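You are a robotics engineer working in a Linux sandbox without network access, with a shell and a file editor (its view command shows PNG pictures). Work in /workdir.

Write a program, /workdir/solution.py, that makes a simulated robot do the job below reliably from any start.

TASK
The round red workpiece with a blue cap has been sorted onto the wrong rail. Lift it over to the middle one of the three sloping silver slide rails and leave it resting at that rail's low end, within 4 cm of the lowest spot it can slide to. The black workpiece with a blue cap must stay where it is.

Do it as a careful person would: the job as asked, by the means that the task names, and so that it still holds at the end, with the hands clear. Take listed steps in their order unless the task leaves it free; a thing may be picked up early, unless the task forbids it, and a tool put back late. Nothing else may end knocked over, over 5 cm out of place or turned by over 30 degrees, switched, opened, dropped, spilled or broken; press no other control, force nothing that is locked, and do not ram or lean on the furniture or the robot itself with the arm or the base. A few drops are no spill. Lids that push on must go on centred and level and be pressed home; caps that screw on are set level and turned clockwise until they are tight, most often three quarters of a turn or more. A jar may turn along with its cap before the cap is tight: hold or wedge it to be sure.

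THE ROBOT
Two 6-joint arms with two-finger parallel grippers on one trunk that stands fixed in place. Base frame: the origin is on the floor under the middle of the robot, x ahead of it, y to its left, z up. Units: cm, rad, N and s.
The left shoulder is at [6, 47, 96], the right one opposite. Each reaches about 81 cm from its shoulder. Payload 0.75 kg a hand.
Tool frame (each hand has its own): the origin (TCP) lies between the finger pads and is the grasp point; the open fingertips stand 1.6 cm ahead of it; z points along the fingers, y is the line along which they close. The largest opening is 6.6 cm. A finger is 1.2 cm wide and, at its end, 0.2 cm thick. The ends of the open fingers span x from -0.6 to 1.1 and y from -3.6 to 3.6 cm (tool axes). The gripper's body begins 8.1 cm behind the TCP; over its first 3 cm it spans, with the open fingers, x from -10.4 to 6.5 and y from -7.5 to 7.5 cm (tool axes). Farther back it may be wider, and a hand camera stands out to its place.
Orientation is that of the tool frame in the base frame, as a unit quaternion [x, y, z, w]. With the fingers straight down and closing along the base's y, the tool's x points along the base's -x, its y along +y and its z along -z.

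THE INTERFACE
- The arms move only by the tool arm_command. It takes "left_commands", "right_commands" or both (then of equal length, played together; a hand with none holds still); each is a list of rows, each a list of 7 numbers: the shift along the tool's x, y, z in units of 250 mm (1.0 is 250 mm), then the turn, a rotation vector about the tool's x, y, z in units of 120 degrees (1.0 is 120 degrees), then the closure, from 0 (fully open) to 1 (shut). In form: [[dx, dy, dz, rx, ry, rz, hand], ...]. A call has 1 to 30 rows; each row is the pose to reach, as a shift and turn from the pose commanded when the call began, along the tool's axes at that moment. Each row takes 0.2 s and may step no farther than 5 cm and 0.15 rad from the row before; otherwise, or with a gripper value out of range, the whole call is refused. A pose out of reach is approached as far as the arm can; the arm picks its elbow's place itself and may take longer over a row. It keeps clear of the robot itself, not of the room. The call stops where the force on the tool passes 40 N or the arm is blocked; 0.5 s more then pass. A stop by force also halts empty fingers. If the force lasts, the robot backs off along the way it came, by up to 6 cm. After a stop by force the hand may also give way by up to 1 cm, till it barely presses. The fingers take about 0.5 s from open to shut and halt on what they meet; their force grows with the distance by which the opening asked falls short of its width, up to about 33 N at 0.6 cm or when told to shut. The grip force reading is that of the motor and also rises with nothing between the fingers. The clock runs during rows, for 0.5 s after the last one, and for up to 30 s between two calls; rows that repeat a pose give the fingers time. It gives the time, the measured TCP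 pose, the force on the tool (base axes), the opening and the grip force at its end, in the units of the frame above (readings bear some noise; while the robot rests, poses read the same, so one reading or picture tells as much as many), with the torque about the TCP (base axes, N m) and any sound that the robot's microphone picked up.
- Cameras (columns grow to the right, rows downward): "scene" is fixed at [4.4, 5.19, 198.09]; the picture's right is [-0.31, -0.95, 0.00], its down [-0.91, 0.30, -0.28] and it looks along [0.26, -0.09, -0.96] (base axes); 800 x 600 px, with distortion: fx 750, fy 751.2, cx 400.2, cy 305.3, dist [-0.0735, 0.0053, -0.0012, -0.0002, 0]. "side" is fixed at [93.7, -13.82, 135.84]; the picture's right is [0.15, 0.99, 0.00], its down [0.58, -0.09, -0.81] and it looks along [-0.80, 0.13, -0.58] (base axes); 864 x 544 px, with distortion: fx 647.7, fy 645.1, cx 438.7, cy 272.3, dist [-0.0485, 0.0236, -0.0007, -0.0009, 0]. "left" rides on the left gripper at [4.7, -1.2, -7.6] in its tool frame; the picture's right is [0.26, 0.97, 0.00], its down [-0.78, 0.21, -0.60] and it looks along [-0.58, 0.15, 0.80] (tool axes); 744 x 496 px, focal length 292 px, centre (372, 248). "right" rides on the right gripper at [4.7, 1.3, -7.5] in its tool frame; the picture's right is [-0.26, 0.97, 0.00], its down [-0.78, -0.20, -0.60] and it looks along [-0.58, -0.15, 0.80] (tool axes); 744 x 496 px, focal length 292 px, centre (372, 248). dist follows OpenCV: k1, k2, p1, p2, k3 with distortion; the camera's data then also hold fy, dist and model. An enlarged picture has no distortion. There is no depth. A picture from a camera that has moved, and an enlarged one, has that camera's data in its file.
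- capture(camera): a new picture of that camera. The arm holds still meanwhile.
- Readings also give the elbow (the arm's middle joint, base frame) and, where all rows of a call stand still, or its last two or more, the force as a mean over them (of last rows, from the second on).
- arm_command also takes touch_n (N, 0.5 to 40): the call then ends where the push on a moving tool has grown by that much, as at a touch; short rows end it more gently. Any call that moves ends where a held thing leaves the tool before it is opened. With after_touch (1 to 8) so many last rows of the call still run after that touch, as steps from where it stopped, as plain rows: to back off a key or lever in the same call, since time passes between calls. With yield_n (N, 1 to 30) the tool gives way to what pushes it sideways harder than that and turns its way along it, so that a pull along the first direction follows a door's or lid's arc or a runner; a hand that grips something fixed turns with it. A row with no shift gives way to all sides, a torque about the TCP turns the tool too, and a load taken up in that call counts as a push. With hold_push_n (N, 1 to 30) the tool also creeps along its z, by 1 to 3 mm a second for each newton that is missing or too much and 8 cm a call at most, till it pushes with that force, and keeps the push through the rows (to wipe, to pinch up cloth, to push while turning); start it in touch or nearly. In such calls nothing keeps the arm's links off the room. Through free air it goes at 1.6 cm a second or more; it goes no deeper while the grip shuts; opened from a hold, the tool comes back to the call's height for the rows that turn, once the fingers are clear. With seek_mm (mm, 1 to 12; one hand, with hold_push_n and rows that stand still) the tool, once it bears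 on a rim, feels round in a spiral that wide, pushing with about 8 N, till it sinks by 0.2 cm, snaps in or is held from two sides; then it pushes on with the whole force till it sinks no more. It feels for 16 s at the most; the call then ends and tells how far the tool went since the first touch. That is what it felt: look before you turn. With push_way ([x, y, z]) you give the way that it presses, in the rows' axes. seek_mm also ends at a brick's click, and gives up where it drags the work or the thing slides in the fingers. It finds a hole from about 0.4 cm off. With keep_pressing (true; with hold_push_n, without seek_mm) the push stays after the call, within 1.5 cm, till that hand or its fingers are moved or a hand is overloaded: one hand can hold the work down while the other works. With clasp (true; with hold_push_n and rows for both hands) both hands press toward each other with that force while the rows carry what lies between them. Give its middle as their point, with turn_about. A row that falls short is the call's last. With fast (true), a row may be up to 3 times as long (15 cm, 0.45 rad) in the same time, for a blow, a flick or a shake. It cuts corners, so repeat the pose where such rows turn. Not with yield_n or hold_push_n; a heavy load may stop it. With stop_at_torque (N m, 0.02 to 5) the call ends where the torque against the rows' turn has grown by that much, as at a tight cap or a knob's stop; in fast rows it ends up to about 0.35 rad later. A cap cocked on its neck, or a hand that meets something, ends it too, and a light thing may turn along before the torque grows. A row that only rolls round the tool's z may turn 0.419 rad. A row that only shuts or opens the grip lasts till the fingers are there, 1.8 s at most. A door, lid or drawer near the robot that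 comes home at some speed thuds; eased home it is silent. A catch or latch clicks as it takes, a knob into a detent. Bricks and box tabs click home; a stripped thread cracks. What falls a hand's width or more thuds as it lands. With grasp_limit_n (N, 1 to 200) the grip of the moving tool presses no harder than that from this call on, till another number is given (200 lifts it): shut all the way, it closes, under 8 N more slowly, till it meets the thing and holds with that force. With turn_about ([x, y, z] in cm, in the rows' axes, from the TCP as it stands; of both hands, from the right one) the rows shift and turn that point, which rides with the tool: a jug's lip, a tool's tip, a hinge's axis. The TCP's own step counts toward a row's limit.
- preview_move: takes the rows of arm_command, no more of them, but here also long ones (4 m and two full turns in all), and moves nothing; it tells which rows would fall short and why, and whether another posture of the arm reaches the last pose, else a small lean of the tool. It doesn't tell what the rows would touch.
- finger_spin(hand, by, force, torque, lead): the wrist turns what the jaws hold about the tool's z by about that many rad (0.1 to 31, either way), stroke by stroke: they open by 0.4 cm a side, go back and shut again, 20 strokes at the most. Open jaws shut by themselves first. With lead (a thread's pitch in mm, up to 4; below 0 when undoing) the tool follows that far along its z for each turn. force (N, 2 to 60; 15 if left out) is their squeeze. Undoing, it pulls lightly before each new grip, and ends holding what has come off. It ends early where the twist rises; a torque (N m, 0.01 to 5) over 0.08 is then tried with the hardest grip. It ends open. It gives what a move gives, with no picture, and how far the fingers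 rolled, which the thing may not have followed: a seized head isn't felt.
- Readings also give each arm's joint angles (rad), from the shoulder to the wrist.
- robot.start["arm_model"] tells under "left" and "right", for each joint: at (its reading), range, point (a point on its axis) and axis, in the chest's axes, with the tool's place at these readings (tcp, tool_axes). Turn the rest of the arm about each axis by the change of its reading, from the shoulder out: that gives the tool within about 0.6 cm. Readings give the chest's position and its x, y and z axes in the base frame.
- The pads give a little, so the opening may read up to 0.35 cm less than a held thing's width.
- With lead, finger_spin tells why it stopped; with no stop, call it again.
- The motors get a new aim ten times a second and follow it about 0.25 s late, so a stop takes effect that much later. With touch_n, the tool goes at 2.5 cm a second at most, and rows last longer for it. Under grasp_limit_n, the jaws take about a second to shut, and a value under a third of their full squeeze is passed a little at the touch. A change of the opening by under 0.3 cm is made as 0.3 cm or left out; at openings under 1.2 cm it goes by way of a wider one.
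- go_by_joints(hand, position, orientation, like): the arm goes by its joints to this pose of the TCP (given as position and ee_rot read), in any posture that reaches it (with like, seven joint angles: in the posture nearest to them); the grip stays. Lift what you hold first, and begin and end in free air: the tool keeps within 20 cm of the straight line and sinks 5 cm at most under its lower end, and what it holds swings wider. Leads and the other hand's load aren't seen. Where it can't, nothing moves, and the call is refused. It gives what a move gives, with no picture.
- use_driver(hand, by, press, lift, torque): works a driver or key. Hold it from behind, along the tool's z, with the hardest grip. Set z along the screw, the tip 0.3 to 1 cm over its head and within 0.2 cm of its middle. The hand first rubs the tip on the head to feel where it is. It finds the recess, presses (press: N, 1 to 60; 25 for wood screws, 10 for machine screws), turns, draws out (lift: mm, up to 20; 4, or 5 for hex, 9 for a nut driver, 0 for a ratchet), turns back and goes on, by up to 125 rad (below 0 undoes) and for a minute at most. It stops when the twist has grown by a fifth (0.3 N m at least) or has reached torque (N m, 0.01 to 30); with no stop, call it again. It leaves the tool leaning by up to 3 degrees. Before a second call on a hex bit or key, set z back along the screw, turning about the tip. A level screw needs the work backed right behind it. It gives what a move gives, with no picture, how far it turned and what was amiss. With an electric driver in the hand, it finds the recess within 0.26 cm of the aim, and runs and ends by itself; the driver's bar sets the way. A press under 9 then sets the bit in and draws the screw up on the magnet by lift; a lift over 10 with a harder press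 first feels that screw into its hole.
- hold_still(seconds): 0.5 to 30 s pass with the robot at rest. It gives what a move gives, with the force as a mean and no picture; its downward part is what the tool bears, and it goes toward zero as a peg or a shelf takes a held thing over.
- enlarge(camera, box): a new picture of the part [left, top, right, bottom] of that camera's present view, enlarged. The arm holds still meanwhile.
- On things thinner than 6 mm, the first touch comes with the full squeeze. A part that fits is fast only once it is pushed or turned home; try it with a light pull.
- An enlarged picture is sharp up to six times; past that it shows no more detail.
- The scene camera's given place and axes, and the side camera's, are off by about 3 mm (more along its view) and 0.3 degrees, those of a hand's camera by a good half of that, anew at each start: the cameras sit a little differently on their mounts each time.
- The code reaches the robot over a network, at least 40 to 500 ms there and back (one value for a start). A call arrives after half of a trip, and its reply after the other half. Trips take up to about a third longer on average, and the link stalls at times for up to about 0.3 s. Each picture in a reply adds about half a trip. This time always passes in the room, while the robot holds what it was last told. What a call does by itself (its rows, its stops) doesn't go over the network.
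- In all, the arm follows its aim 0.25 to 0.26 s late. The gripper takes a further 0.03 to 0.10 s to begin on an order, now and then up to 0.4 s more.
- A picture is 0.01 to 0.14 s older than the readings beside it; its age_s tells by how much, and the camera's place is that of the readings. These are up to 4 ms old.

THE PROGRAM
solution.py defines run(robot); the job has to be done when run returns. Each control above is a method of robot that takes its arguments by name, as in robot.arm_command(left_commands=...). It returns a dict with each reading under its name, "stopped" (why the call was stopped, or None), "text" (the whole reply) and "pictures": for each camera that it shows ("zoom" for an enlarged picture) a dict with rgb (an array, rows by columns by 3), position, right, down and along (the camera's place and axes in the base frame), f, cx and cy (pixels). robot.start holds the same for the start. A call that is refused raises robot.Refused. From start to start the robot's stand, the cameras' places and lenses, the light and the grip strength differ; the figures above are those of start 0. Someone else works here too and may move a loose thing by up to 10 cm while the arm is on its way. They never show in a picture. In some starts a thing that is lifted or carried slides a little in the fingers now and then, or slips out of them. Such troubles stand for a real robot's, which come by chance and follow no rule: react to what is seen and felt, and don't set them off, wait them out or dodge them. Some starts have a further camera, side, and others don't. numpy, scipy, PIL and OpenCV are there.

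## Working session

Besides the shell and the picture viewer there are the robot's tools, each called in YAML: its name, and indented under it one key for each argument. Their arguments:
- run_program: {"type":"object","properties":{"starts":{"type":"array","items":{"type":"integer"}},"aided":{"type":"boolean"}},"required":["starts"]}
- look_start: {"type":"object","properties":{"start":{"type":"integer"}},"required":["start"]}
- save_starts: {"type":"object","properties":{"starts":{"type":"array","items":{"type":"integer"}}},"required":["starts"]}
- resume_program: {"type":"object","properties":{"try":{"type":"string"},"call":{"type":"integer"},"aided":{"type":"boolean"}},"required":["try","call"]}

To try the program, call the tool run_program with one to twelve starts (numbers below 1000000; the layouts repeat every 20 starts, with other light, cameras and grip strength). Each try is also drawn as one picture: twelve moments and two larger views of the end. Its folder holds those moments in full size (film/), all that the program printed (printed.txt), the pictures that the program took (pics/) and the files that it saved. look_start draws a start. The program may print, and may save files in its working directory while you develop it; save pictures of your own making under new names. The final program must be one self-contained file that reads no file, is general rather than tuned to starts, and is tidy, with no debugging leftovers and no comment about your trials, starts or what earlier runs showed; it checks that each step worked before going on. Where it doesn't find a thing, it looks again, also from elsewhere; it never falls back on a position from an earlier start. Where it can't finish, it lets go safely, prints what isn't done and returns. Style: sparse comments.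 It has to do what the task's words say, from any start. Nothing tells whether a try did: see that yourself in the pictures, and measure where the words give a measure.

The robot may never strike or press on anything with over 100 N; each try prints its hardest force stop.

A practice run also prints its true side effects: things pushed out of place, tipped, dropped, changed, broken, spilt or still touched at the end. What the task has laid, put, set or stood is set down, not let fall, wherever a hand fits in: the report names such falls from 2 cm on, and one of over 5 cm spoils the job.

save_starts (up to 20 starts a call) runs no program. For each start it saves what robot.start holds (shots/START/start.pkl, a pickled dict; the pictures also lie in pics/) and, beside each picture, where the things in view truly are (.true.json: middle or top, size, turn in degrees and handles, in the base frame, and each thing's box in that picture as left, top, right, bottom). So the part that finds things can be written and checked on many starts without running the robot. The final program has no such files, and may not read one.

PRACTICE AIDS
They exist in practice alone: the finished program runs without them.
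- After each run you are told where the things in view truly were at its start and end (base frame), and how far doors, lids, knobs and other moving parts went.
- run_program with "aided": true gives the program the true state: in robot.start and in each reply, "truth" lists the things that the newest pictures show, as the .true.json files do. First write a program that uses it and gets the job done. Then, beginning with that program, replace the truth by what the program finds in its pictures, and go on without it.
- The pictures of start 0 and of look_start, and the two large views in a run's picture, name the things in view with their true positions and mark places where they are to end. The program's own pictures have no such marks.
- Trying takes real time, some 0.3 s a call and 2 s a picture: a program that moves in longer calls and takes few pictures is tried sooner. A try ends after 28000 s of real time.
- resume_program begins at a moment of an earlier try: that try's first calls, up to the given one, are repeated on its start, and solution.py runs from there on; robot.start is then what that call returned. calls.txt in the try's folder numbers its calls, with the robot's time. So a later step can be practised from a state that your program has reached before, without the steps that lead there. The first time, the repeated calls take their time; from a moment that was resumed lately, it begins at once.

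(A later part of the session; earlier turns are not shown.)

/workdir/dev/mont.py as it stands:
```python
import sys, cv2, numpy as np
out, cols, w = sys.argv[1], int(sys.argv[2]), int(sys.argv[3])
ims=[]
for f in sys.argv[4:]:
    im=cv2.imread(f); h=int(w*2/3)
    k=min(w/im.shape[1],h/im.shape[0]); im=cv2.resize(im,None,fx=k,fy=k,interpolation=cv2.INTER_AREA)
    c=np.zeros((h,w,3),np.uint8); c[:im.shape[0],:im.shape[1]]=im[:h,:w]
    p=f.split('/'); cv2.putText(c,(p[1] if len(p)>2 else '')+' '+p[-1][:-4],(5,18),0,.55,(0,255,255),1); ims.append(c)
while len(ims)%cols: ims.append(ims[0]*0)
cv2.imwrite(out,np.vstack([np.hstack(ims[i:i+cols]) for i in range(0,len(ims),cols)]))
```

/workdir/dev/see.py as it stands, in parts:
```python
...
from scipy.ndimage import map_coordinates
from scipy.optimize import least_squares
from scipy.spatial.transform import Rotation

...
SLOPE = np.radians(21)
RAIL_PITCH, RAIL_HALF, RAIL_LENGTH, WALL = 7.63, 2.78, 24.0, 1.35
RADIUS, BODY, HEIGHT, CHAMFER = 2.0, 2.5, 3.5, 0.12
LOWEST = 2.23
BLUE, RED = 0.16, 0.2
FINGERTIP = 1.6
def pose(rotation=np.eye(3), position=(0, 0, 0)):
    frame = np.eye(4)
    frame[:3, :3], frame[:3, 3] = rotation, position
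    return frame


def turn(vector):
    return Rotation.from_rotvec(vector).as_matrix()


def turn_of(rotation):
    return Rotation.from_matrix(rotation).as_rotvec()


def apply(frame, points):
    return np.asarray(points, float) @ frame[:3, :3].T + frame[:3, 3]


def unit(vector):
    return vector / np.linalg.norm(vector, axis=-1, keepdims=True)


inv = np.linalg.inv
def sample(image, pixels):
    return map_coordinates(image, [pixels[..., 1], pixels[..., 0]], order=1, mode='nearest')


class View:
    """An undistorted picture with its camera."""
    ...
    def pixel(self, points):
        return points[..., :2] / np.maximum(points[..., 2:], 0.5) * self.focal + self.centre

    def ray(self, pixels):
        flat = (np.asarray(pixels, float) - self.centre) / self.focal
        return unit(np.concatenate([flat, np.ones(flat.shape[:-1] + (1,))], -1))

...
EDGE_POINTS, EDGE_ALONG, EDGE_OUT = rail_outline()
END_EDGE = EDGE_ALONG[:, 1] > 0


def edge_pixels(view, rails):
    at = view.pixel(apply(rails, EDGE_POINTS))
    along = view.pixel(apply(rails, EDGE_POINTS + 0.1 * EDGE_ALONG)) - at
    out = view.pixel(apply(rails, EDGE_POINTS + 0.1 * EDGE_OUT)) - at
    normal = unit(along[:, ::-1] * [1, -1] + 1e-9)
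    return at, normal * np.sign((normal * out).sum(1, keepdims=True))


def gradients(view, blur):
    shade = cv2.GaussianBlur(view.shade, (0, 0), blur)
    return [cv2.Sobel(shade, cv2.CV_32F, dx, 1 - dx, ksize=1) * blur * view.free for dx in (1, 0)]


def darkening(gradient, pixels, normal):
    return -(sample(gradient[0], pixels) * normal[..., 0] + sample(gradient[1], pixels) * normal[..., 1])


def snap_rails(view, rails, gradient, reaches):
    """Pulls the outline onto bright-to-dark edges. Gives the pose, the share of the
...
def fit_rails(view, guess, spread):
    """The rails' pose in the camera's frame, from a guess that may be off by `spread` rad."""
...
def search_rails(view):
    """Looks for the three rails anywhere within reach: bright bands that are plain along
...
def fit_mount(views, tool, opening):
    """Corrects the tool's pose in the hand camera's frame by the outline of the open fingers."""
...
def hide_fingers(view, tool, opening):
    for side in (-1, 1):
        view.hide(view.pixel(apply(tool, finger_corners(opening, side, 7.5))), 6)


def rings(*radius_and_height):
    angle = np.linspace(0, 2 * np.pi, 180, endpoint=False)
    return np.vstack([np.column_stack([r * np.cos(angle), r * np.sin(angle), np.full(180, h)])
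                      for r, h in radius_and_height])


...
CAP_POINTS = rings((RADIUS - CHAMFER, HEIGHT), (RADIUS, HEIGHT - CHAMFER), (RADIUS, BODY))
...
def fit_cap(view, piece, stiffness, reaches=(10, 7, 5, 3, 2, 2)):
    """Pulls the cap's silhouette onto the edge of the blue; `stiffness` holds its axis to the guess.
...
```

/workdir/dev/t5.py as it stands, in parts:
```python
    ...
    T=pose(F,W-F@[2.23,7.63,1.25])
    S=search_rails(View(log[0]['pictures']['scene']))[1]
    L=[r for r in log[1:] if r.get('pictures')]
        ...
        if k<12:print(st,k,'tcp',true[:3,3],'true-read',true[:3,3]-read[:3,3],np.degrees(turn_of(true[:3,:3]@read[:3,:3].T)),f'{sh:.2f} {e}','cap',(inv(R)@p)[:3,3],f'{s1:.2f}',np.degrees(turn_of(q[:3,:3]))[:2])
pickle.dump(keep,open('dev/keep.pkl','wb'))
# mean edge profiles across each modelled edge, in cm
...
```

View /workdir/dev/m.png

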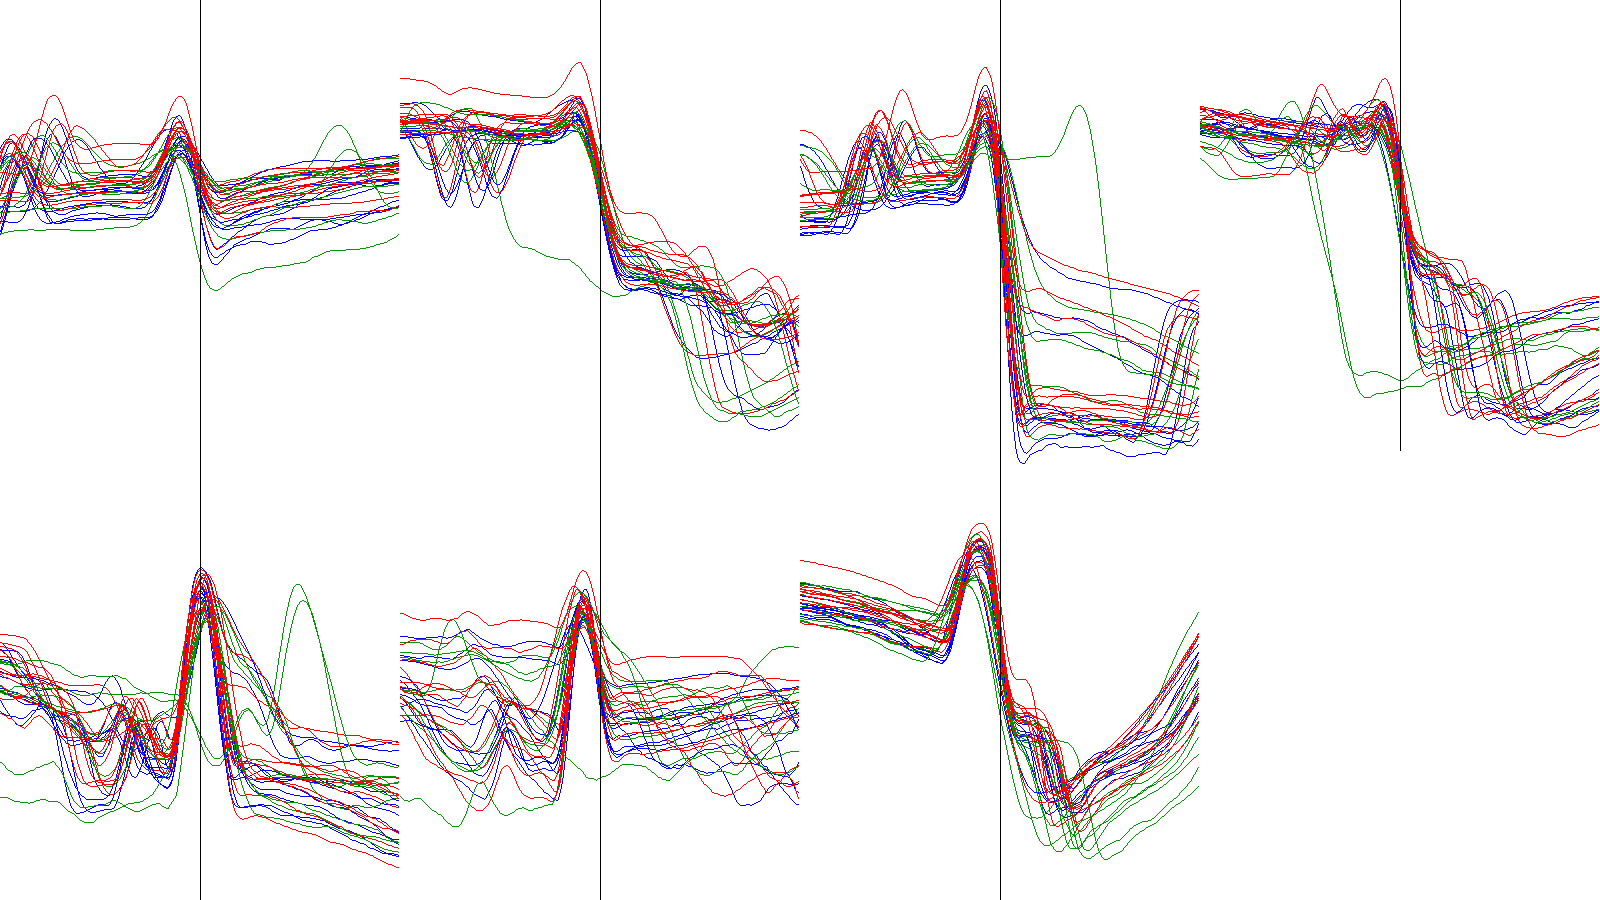

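```bash
cd /workdir; cat > dev/t6.py <<'E'
import sys,json,pickle,time; sys.path.insert(0,'dev')
import see
from see import *
np.set_printoptions(precision=3,suppress=True,linewidth=200)
keep=pickle.load(open('dev/keep.pkl','rb'))
log=pickle.load(open('runs/003_start0/log.pkl','rb'));v=View(log[4]['pictures']['right'])
line=np.concatenate([np.r_[np.full(32,3*k),np.full(32,3*k+1),np.full(18,3*k+2)] for k in range(3)])
fr=[]
for st,sh,f,R in keep:
    v.shade,v.free=sh,f;g=gradients(v,1.0)
    at,n=edge_pixels(v,R);s=np.arange(-2.5,2.51,.1);F=darkening(g,at[:,None]+s[:,None]*n[:,None],n[:,None])
    k=F.argmax(1);ok=(F.max(1)>.06)&(k>0)&(k<len(s)-1)&(sample(f,at)>.99)
    if ok[line==7].sum()<8 or ok[line==3].mean()<.5: continue
    fr.append((R,at+s[k][:,None]*n,n,ok))
print(len(fr))
def model(x):
    P=EDGE_POINTS+EDGE_OUT*x[line][:,None]+EDGE_OUT*(x[9:18][line]*EDGE_POINTS[:,0]/24)[:,None]
    P[END_EDGE,2]+=x[18]; return P
def res(x):
    P=model(x);o=[]
    for (R,q,n,ok),d in zip(fr,x[20:].reshape(-1,6)):
        o.append((((v.pixel(apply(R@pose(turn(d[:3]),d[3:]),P))-q)*n).sum(1)+x[19])[ok])
    return np.r_[np.concatenate(o),x[:9]*20,x[9:18]*20,x[18]*20]
from scipy.sparse import lil_matrix
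N=[f[3].sum() for f in fr];S=lil_matrix((sum(N)+19,20+6*len(N)));S[:,:20]=1;k=0
for j,m in enumerate(N): S[k:k+m,20+6*j:26+6*j]=1;k+=m
print(np.median(np.abs(res(np.zeros(20+6*len(N))))))
r=least_squares(res,np.zeros(20+6*len(N)),jac_sparsity=S,loss='soft_l1',f_scale=.3,max_nfev=30,x_scale='jac')
print(r.x[:9].reshape(3,3),'\n',r.x[9:18].reshape(3,3),r.x[18:20],np.median(np.abs(r.fun)))
E
python3 dev/t6.py; python3 - <<'E'
import cv2,numpy as np
a=cv2.imread('/workdir/runs/002_start2/pics/023_right.png')[80:260,230:460]
b=cv2.imread('/workdir/runs/002_start2/pics/014_right.png')[20:200,450:680]
cv2.imwrite('/workdir/dev/m.jpg',np.hstack([cv2.resize(x,None,fx=3.5,fy=3.5,interpolation=cv2.INTER_CUBIC) for x in (a,b)]))
E
```

```text
52
0.30000000000001564
[[-0.002 -0.049  0.   ]
 [-0.026  0.006  0.001]
 [ 0.016  0.004 -0.002]] 
 [[ 0.001 -0.002  0.   ]
 [-0.004  0.001  0.   ]
 [ 0.009 -0.038  0.   ]] [-0.     0.756] 0.2318205188780048
```

View /workdir/dev/m.jpg

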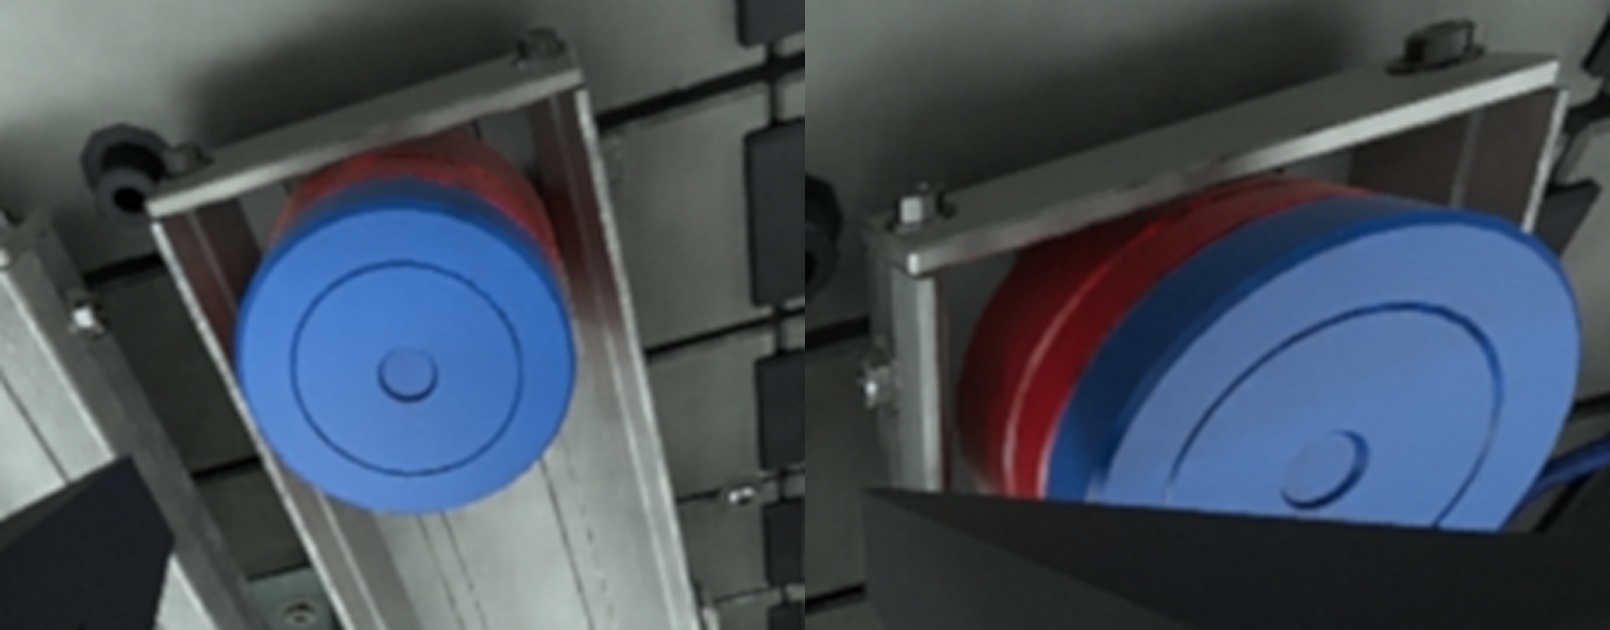

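```bash
cd /workdir; python3 - <<'E'
s=open('dev/see.py').read()
s=s.replace("from scipy.optimize import least_squares\n","")
s=s.replace("    return at, normal * np.sign((normal * out).sum(1, keepdims=True))","    normal *= np.sign((normal * out).sum(1, keepdims=True))\n    return at + EDGE_GLOW * normal, normal")
s=s.replace("END_EDGE = EDGE_ALONG[:, 1] > 0","END_EDGE = EDGE_ALONG[:, 1] > 0\nEDGE_GLOW = 0.6  # px by which blur widens the thin bright wall tops")
open('dev/see.py','w').write(s)
E
cat > dev/act.py <<'E'


def find_caps(view, axes):
    """Poses (camera frame) of all things with a round blue cap, standing along one of `axes`."""
    mask = cv2.morphologyEx((view.blue > BLUE).astype(np.uint8), cv2.MORPH_OPEN, np.ones((7, 7), np.uint8))
    found = []
    for contour in cv2.findContours(mask, cv2.RETR_EXTERNAL, cv2.CHAIN_APPROX_NONE)[0]:
        if cv2.contourArea(contour) < 200:
            continue
        rays = view.ray(contour[:, 0])
        middle = unit(rays.mean(0))
        distance = RADIUS / np.tan(np.percentile(np.arccos((rays @ middle).clip(-1, 1)), 80))
        fits = []
        for axis in axes:
            guess = pose(axis, middle * distance - (HEIGHT - 0.4) * axis[:, 2])
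            fits.append(fit_cap(view, guess, 1e6))
        piece, share = max(fits, key=lambda fit: fit[1])
        if share > 0.5:
            found.append(piece)
    return found


def red_share(view, piece):
    """How much of the body's visible band just under the cap is red; None where too little of it shows."""
    band, cap = np.zeros((2,) + view.red.shape, np.uint8)
    for mask, points in ((band, rings((RADIUS, BODY), (RADIUS, WALL))), (cap, CAP_POINTS)):
        cv2.fillConvexPoly(mask, cv2.convexHull(view.pixel(apply(piece, points)).round().astype(np.int32)), 1)
    shown = (band > cv2.dilate(cap, np.ones((3, 3), np.uint8))) & (view.free > 0)
    return float((view.red[shown] > RED).mean()) if shown.sum() >= 15 else None


class Unfinished(Exception):
    pass


class Arm:
    """Straight moves that take up the slack which friction leaves in each soft joint."""

    def __init__(self, robot, hand):
        self.robot, self.hand, self.reading = robot, hand, robot.start
        self.model = robot.start['arm_model'][hand]
        self.joints = [j for j, axis in enumerate(self.model['axis']) if np.any(axis)]
        self.slack = np.array([0.002, 0.02, 0.01, 0.005, 0.004, 0.004])
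        self.side = np.zeros(6)
        self.closure = 0.0

    @property
    def tool(self):
        return pose(Rotation.from_quat(self.reading[self.hand + '_ee_rot']).as_matrix(),
                    self.reading[self.hand + '_position'])

    @property
    def angles(self):
        return np.array(self.reading[self.hand + '_joint angles'])[self.joints]

    @property
    def opening(self):
        return self.reading[self.hand + '_gripper_width']

    def jacobian(self):
        frame, lines = np.eye(4), []
        for j, angle in zip(self.joints, self.angles):
            axis, point = frame[:3, :3] @ self.model['axis'][j], apply(frame, self.model['point'][j])
            rotation = turn(axis * (angle - self.model['at'][j]))
            frame = pose(rotation, point - rotation @ point) @ frame
            lines.append((axis, point))
        tcp = apply(frame, self.model['tcp'])
        return np.array([np.r_[np.cross(axis, tcp - point), axis] for axis, point in lines]).T

    def send(self, twists, **options):
        rows = [[*map(float, t[:3] / 25), *map(float, t[3:] / np.radians(120)), self.closure] for t in twists]
        self.reading = self.robot.arm_command(**{self.hand + '_commands': rows}, **options)
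        return not self.reading['stopped']

    def move(self, goal, pace=3.0, **options):
        """Goes to a pose, `pace` cm a row. False if the move was stopped."""
        tool, before, jacobian = self.tool, self.angles, self.jacobian()
        twist = np.r_[goal[:3, 3] - tool[:3, 3], turn_of(goal[:3, :3] @ tool[:3, :3].T)]
        wanted = np.linalg.lstsq(jacobian, twist, rcond=1e-5)[0]
        flip = np.where(np.abs(wanted) > 0.0015, np.sign(wanted) - self.side, 0)
        lead = jacobian @ (flip * self.slack)
        count = int(np.ceil(max(np.linalg.norm(twist[:3]) / pace, np.linalg.norm(twist[3:]) / 0.1, 1)))
        shares = np.arange(0 if np.linalg.norm(lead[:3]) > 0.5 else 1, min(count, 28) + 1) / count
        axes = turn(jacobian[3:] @ (self.side * self.slack)) @ tool[:3, :3]
        free = self.send([((lead + share * twist).reshape(2, 3) @ axes).ravel() for share in shares], **options)
        moved = self.angles - before
        ran = np.abs(moved) > 0.003
        side = np.where(ran, np.sign(moved), (self.side + flip + (wanted - moved) / self.slack).clip(-1, 1))
        if free and np.linalg.norm(twist[:3]) < 5:
            learn = ran & (np.abs(flip) > 1.2) & (moved * flip > 0)
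            self.slack[learn] *= np.exp((0.25 * (wanted - moved) * np.sign(flip) / self.slack).clip(-0.3, 0.2))[learn]
        self.side = side
        if free and count > 28:
            return self.move(goal, pace, **options)
        return free

    def grip(self, closure):
        self.closure = closure
        self.send([np.zeros(6)] * 4)


# Tool axes in the rail frame: fingers square to the rails' floor, closing across the rails.
SQUARE = np.diag([-1.0, 1.0, -1.0])
GRIP_HEIGHT = WALL + 0.25 + FINGERTIP
PAD_MIDDLE = 0.2
CARRY_HEIGHT = WALL + 0.7
SET_DOWN = LOWEST + 0.6


class Job:
    def __init__(self, robot):
        self.robot = robot
        self.arms = {hand: Arm(robot, hand) for hand in ('left', 'right')}
        self.arm = self.rails = self.mount = self.view = self.held = None
        self.open_views = []

    def picture(self, camera):
        return View(self.robot.capture(camera=camera)['pictures'][camera])

    def travel(self, goal, arm=None):
        if not (arm or self.arm).move(goal):
            raise Unfinished('the arm met something on its way')

    def park(self, arm):
        shoulder = np.array(arm.model['point'][1]) + self.robot.start['chest position']
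        self.travel(pose(SQUARE, shoulder * [1, 0.55, 1] + [20, 0, 14]), arm)

    def prepare(self):
        """Finds the rails with the fixed cameras, chooses the nearer arm and parks the other."""
        for arm in self.arms.values():
            raised = arm.tool
            raised[2, 3] = max(raised[2, 3], self.robot.start['chest position'][2] + 12)
            self.travel(raised, arm)
        cameras = [name for name in ('scene', 'side') if name in self.robot.start['pictures']]
        for attempt in range(2):
            for camera in cameras:
                score, self.rails = search_rails(self.picture(camera))
                print('rails', camera, round(score, 2), self.rails[:3, 3])
                if score > 1.15:
                    near, far = ('left', 'right') if self.rails[1, 3] > 0 else ('right', 'left')
                    self.arm = self.arms[near]
                    self.park(self.arms[far])
                    return
            for arm in self.arms.values():
                self.park(arm)
        raise Unfinished('the slide rails were not found')

    def look(self, spread=0.0):
        """Takes a hand picture and updates where the rails lie as the arm reads it."""
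        arm = self.arm
        self.view = view = self.picture(arm.hand)
        self.nominal = inv(view.frame) @ arm.tool
        if arm.opening > 6.4 and len(self.open_views) < 4:
            self.open_views.append(copy.deepcopy(view))
            self.mount = inv(self.nominal) @ fit_mount(self.open_views, self.nominal, arm.opening)
        in_camera = self.nominal @ self.mount
        hide_fingers(view, in_camera, arm.opening)
        view.free[cv2.dilate((view.blue > BLUE).astype(np.uint8), np.ones((9, 9), np.uint8)) > 0] = 0
        self.camera = arm.tool @ inv(in_camera)
        guess = inv(self.camera) @ self.rails
        if spread:
            rails, share, ends = fit_rails(view, guess, spread)
        else:
            rails, share, ends = snap_rails(view, guess, gradients(view, 1.0), (6, 4, 3, 3, 2, 2))
        change = inv(guess) @ rails
        print('  look share %.2f ends %d' % (share, ends), 'change', change[:3, 3], np.degrees(turn_of(change[:3, :3])),
              'tool', (inv(rails) @ in_camera)[:3, 3], np.degrees(turn_of((inv(rails) @ in_camera)[:3, :3] @ SQUARE)))
        if share > 0.55:
            self.rails = self.camera @ rails
        return share > 0.55

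    def to_rails(self, frame):
        return inv(self.rails) @ self.camera @ frame

    def to_camera(self, frame):
        return inv(self.camera) @ self.rails @ frame

    def find_piece(self):
        axes = [self.to_camera(pose(turn([0, lean, 0])))[:3, :3] for lean in (0, SLOPE)]
        for cap in find_caps(self.view, axes):
            piece, red = self.to_rails(cap), red_share(self.view, cap)
            print('  cap', piece[:3, 3], piece[:3, 2], red)
            if red is not None and red > 0.15 and np.linalg.norm(piece[:3, 3]) < 30:
                return piece

    def survey(self):
        self.travel(self.rails @ pose(SQUARE, [LOWEST, 0, 24]))
        if not self.look(0.17):
            raise Unfinished('rails')
        self.travel(self.rails @ pose(SQUARE, [LOWEST, 0, 15]))
        self.look(0.036)
        return self.find_piece()

    def pick(self, piece):
        for height, within in ((10, 1.0), (5.8, 0.25), (4.2, 0.2), (GRIP_HEIGHT, 0.15)):
            for _ in range(4):
                goal = pose(SQUARE, [piece[0, 3] + PAD_MIDDLE, piece[1, 3], height])
                self.arm.move(self.rails @ goal, 3 if height > 5 else 0.6)
                self.look(0.024 if height > 6 else 0)
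                piece = self.find_piece()
                miss = (inv(self.rails) @ self.arm.tool)[:3, 3] - [piece[0, 3] + PAD_MIDDLE, piece[1, 3], height]
                print('pick', height, miss, self.arm.reading['stopped'], self.arm.reading['right_force'], self.arm.slack * 1000)
                if np.abs(miss * [0.7, 1, 1]).max() < within:
                    break
        self.arm.grip(1.0)
        print('grip', self.arm.opening, self.arm.reading['right_finger_force'], self.arm.reading['right_force'])
        self.held = inv(self.arm.tool) @ self.rails @ piece
        return self.feel()

    def feel(self):
        self.look()
        guess = inv(self.camera) @ self.arm.tool @ self.held
        cap, share = fit_cap(self.view, guess, 300)
        self.held = inv(self.arm.tool) @ self.camera @ cap
        piece = self.to_rails(cap)
        print('  held', self.held[:3, 3], self.held[:3, 2], round(share, 2), 'at', piece[:3, 3], piece[:3, 2], self.arm.opening, red_share(self.view, cap))
        return piece

    def place(self, piece):
        for spot, within, pace in (([SET_DOWN, piece[1, 3], CARRY_HEIGHT], 0.4, 1), ([SET_DOWN, 0, CARRY_HEIGHT], 0.2, 2),
                                   ([SET_DOWN, 0, 0.8], 0.2, 0.6), ([SET_DOWN, 0, -0.1], 0.25, 0.3)):
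            for _ in range(4):
                goal = pose(SQUARE, spot - SQUARE @ self.held[:3, 3])
                self.arm.move(self.rails @ goal, pace)
                piece = self.feel()
                miss = piece[:3, 3] - spot
                print('place', spot, miss, self.arm.reading['stopped'], self.arm.reading['right_force'])
                if np.abs(miss * [0.6, 1, 1]).max() < within:
                    break
        self.arm.grip(0.0)
        self.travel(self.arm.tool @ pose(position=[0, 0, -8]))


def run(robot):
    job = Job(robot)
    job.prepare()
    piece = job.survey()
    job.place(job.pick(piece))
    print(job.survey())
E
cat > dev/tail.py <<'E'


import pickle
np.set_printoptions(precision=2, suppress=True, linewidth=200)
_run = run


class _Spy:
    def __init__(self, robot):
        self.robot, self.start, self.Refused = robot, robot.start, robot.Refused
        self.log = [('start', {}, robot.start)]

    def __getattr__(self, name):
        def call(**kw):
            r = getattr(self.robot, name)(**kw)
            self.log.append((name, kw, r))
            return r
        return call


def run(robot):
    import sys, io, contextlib
    spy, buf = _Spy(robot), io.StringIO()
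    try:
        with contextlib.redirect_stdout(buf):
            _run(spy)
    finally:
        pickle.dump(spy.log, open('log.pkl', 'wb'))
        open('out.txt', 'w').write(buf.getvalue())
        print(buf.getvalue().splitlines()[-1])
E
(echo "import copy"; cat dev/see.py dev/act.py dev/tail.py) > solution.py; python3 -c "import solution"
```

```text
(no output)
```

run_program:
  starts: [2]

```text
start 2: the program ran to its end; ended at 40 s after 46 calls; force stops 0; side effects: none; picture: runs/005_start2/film.png
truly, at the start (base frame, cm): capped workpiece middle [42.8, -0.6, 81.3], turned -90.0 degrees; second slide rail top [52.3, -8.2, 83.6], turned -90.0 degrees; sorter air pressure knob middle [39.9, -25.3, 95.1], turned to 1440.0 degrees (shut 0.0, open 2400.0); cap middle [42.2, -0.6, 82.8], turned -90.0 degrees; cap middle [45.0, 29.0, 81.3], turned -90.0 degrees; workpiece magazine pusher middle [55.5, 11.0, 82.2], slid to 0.0 (shut 0.0, open 8.0); capped workpiece middle [45.0, 29.0, 79.7], turned -90.0 degrees; cap feeder air pressure knob middle [40.0, -40.5, 93.6], turned to 1440.0 degrees (shut 0.0, open 2400.0); sorter air valve middle [44.3, -25.3, 83.6], turned to 90.0 degrees (shut 0.0, open 90.0); workpiece middle [62.7, 11.0, 94.7], turned 25.0 degrees; workpiece middle [62.7, 11.0, 92.2], turned 2.0 degrees; workpiece middle [62.7, 11.0, 89.7], turned -21.0 degrees; workpiece middle [62.7, 11.0, 87.2], turned -44.0 degrees; cap feeder air valve middle [44.4, -40.5, 82.1], turned to 90.0 degrees (shut 0.0, open 90.0); first belt pusher middle [70.9, -0.6, 90.4], slid to 0.0 (shut 0.0, open 6.2); second belt pusher middle [70.9, -8.2, 90.4], slid to 0.0 (shut 0.0, open 6.2)
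truly, at the end (base frame, cm): capped workpiece middle [42.8, -8.2, 81.3], turned -91.0 degrees; second slide rail top [52.3, -8.2, 83.6], turned -90.0 degrees; cap middle [42.2, -8.2, 82.8], turned -91.0 degrees; sorter air pressure knob middle [39.9, -25.3, 95.1], turned to 1440.0 degrees (shut 0.0, open 2400.0); sorter air valve middle [44.3, -25.3, 83.6], turned to 90.0 degrees (shut 0.0, open 90.0); workpiece magazine pusher middle [55.5, 11.0, 82.2], slid to 0.0 (shut 0.0, open 8.0); workpiece middle [62.7, 11.0, 94.7], turned 25.0 degrees; workpiece middle [62.7, 11.0, 92.2], turned 2.0 degrees; workpiece middle [62.7, 11.0, 89.7], turned -21.0 degrees; workpiece middle [62.7, 11.0, 87.2], turned -44.0 degrees; cap feeder air pressure knob middle [40.0, -40.5, 93.6], turned to 1440.0 degrees (shut 0.0, open 2400.0); second belt pusher middle [70.9, -8.2, 90.4], slid to 0.0 (shut 0.0, open 6.2); cap middle [45.0, 29.0, 81.3], turned -90.0 degrees; first belt pusher middle [70.9, -0.6, 90.4], slid to 0.0 (shut 0.0, open 6.2); third belt pusher middle [70.9, -15.9, 90.4], slid to 0.0 (shut 0.0, open 6.2); cap feeder air valve middle [44.4, -40.5, 82.1], turned to 90.0 degrees (shut 0.0, open 90.0)
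truly, parts that move: sorter air pressure knob turns from 0 (shut) to 2400 (open) degrees: 1440 at the start, 1440 to 1440 on the way, 1440 at the end; workpiece magazine pusher slides from 0 (shut) to 80 (open) mm: 0 at the start, 0 to 0 on the way, 0 at the end; cap feeder air pressure knob turns from 0 (shut) to 2400 (open) degrees: 1440 at the start, 1440 to 1440 on the way, 1440 at the end; sorter air valve turns from 0 (shut) to 90 (open) degrees: 90 at the start, 90 to 90 on the way, 90 at the end; cap feeder air valve turns from 0 (shut) to 90 (open) degrees: 90 at the start, 90 to 90 on the way, 90 at the end; first belt pusher slides from 0 (shut) to 62 (open) mm: 0 at the start, 0 to 0 on the way, 0 at the end; second belt pusher slides from 0 (shut) to 62 (open) mm: 0 at the start, 0 to 0 on the way, 0 at the end; third belt pusher slides from 0 (shut) to 62 (open) mm: 0 at the start, 0 to 0 on the way, 0 at the end
None
```

```bash
cd /workdir; cat runs/005_start2/out.txt; ls runs/005_start2/pics | grep png | tr '\n' ' '
```

```text
rails scene 1.74 [41.2  -8.25 79.75]
  look share 0.82 ends 54 change [-0.49 -0.91  0.09] [-1.54  1.11  0.9 ] tool [ 2.64  0.27 23.6 ] [ 0.96 -0.61 -0.91]
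  look share 0.85 ends 54 change [ 0.17  0.26 -0.  ] [ 0.17  0.36 -0.14] tool [ 1.76 -0.18 14.6 ] [-0.59 -0.74 -0.05]
  cap [  69.13 -139.18  -24.29] [0. 0. 1.] None
  cap [ 2.27  7.66 -0.37] [-0.  0.  1.] 0.9
  look share 0.91 ends 54 change [0.19 0.07 0.12] [ 0.45 -0.1   0.06] tool [ 2.31  7.95 10.02] [-0.24  0.3  -0.24]
  cap [ 2.33  7.56 -0.41] [ 0. -0.  1.] 0.9444444444444444
pick 10 [-0.21  0.38  0.02] None [-11.1, -20.2, -2.2] [ 2. 20. 10.  5.  4.  4.]
  look share 0.91 ends 50 change [ 0.12  0.11 -0.01] [-0.03 -0.09  0.06] tool [2.46 7.11 5.86] [-0.16  0.14  0.04]
  cap [ 2.25  7.61 -0.23] [ 0. -0.  1.] 0.9184397163120568
pick 5.8 [ 0.01 -0.5   0.06] None [0.5, 2.7, 5.6] [ 1.48 20.    9.13  4.33  4.24  4.  ]
  look share 0.92 ends 47 change [ 0.04 -0.01  0.08] [ 0.05 -0.02 -0.06] tool [2.67 7.7  5.57] [-0.21 -0.06  0.1 ]
  cap [ 2.24  7.6  -0.23] [-0.  0.  1.] 0.910394265232975
pick 5.8 [ 0.23  0.1  -0.23] None [-11.4, -20.0, 0.7] [ 1.48 20.    6.77  4.33  3.14  4.  ]
  look share 0.93 ends 41 change [ 0.02  0.03 -0.01] [0.05 0.01 0.02] tool [2.31 7.81 4.33] [-0.34  0.16 -0.36]
  cap [108.91  96.32 -65.41] [ 0.36 -0.    0.93] None
  cap [ 2.26  7.61 -0.25] [-0. -0.  1.] 0.9806576402321083
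pick 4.2 [-0.15  0.2   0.13] None [-2.5, -2.6, 4.4] [ 1.48 20.    6.77  4.33  3.84  2.96]
  look share 0.89 ends 35 change [-0.01  0.03 -0.08] [ 0.17 -0.    0.06] tool [2.08 7.52 3.79] [-0.64  0.27  0.18]
  cap [ 2.28  7.6  -0.27] [-0. -0.  1.] 0.9503012048192772
pick 4.2 [-0.4  -0.09 -0.41] None [13.3, 23.4, -3.1] [ 1.48 20.    5.77  4.33  3.84  3.62]
  look share 0.88 ends 35 change [ 0.01 -0.05  0.03] [-0.03 -0.01 -0.11] tool [2.28 7.64 4.02] [0.2  0.16 0.26]
  cap [103.69  92.89 -61.11] [0.36 0.   0.93] None
  cap [ 2.27  7.61 -0.26] [-0.  0.  1.] 0.9733570159857904
pick 4.2 [-0.19  0.03 -0.18] None [2.7, 6.4, -7.1] [ 1.48 20.    5.77  4.02  3.84  3.62]
  look share 0.90 ends 33 change [0.   0.02 0.02] [-0.01 -0.1   0.07] tool [2.9  7.85 3.86] [ 0.69 -0.54 -0.36]
  cap [ 2.25  7.62 -0.25] [-0. -0.  1.] 0.9631067961165048
pick 3.2 [0.44 0.23 0.66] None [-10.0, -15.6, 2.6] [ 1.48 22.73  4.5   3.55  3.84  2.68]
  look share 0.85 ends 30 change [ 0.02  0.03 -0.01] [-0.02 -0.01  0.02] tool [2.59 7.62 2.99] [-0.08 -0.06 -0.24]
  cap [ 2.27  7.62 -0.24] [-0. -0.  1.] 0.9526854219948849
pick 3.2 [ 0.12 -0.   -0.21] None [-3.6, -3.4, 3.2] [ 1.48 22.73  4.5   3.55  3.84  2.13]
  look share 0.88 ends 31 change [ 0.02 -0.01  0.  ] [ 0.02  0.03 -0.06] tool [2.63 7.55 3.26] [-0.    0.02  0.39]
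  cap [ 2.26  7.61 -0.25] [-0.  0.  1.] 0.9721792890262752
pick 3.2 [ 0.16 -0.06  0.06] None [9.9, 15.0, -5.5] [ 1.48 23.18  4.5   3.55  3.84  2.13]
grip 3.88 33.2 [14.0, 20.1, -0.4]
  look share 0.92 ends 33 change [-0.02 -0.01  0.  ] [-0.1   0.02  0.  ] tool [2.67 7.55 3.37] [ 0.17 -0.11  0.14]
  held [0.3  0.01 3.63] [ 0.03 -0.01 -1.  ] 0.91 at [ 2.38  7.57 -0.26] [-0.03 -0.01  1.  ] 3.88 0.9981481481481481
  look share 0.93 ends 46 change [-0.03 -0.07  0.03] [-0.06  0.08  0.  ] tool [2.96 7.63 5.36] [ 0.19  0.04 -0.08]
  held [ 0.25 -0.02  3.6 ] [ 0.04 -0.01 -1.  ] 0.91 at [2.71 7.63 1.76] [-0.04 -0.01  1.  ] 3.88 1.0
place [2.83, np.float64(7.571122929901779), 2.05] [-0.12  0.05 -0.29] None [0.3, -0.6, -9.0]
  look share 0.84 ends 47 change [-0.12  0.   -0.19] [-0.31 -0.15 -0.02] tool [3.5  0.27 6.16] [ 0.89  0.08 -0.48]
  held [ 0.27 -0.06  3.64] [ 0.04 -0.01 -1.  ] 0.9 at [3.22 0.27 2.53] [-0.04 -0.02  1.  ] 3.88 1.0
place [2.83, 0, 2.05] [0.39 0.27 0.48] None [11.3, 15.4, -4.1]
  look share 0.87 ends 50 change [-0.01  0.06  0.01] [-0.   -0.01 -0.04] tool [ 3.18 -0.22  5.55] [-0.2  -0.25 -0.03]
  held [ 0.33 -0.02  3.63] [ 0.03 -0.01 -1.  ] 0.91 at [ 2.87 -0.25  1.91] [-0.04 -0.    1.  ] 3.88 1.0
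place [2.83, 0, 2.05] [ 0.04 -0.25 -0.14] None [1.8, 0.9, 3.3]
  look share 0.86 ends 53 change [-0.01  0.01  0.03] [-0.    0.01  0.01] tool [ 3.04 -0.16  5.61] [-0.36  0.55  0.35]
  held [0.29 0.01 3.62] [ 0.04 -0.01 -1.  ] 0.91 at [ 2.72 -0.18  1.98] [-0.03 -0.    1.  ] 3.88 1.0
place [2.83, 0, 2.05] [-0.11 -0.18 -0.07] None [-9.9, -14.3, -0.1]
  look share 0.89 ends 51 change [ 0.07  0.04 -0.05] [ 0.18 -0.11  0.03] tool [3.1  0.12 4.51] [ 0.03  0.07 -0.36]
  held [0.26 0.01 3.64] [ 0.04 -0.01 -1.  ] 0.93 at [2.83 0.13 0.87] [-0.03 -0.01  1.  ] 3.88 1.0
place [2.83, 0, 0.8] [0.   0.13 0.07] None [-1.1, -1.2, 4.1]
  look share 0.86 ends 50 change [-0.    0.02  0.03] [-0.11  0.08 -0.05] tool [ 2.94 -0.03  3.41] [-0.13  0.21  0.08]
  held [0.28 0.04 3.62] [ 0.03 -0.02 -1.  ] 0.9 at [ 2.65  0.   -0.21] [-0.03 -0.01  1.  ] 3.88 0.99812382739212
place [2.83, 0, -0.1] [-0.18  0.   -0.11] None [-5.3, -5.9, 3.5]
  look share 0.89 ends 52 change [-0.45 -0.53  0.09] [-0.33  0.27  0.1 ] tool [ 2.82  0.56 24.13] [ 0.19 -0.75 -0.03]
  look share 0.89 ends 54 change [ 0.21  0.29 -0.03] [ 0.05  0.11 -0.05] tool [ 1.68  0.09 14.76] [-0.41  0.65  0.13]
  cap [ 35.46 -62.25  -6.48] [ 0.36 -0.    0.93] None
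  cap [ 2.38 -0.06 -0.66] [ 0. -0.  1.] None
None
000_left.png 000_right.png 000_scene.png 000_side.png 003_scene.png 007_right.png 009_right.png 011_right.png 014_right.png 016_right.png 018_right.png 020_right.png 023_right.png 025_right.png 027_right.png 029_right.png 032_right.png 034_right.png 036_right.png 038_right.png 040_right.png 043_right.png 045_right.png 050_right.png 052_right.png 
```

```bash
cd /workdir; P=runs/005_start2/pics; python3 dev/mont.py dev/m.jpg 2 744 $P/029_right.png $P/032_right.png $P/034_right.png $P/040_right.png $P/045_right.png $P/052_right.png
```

```text
(no output)
```

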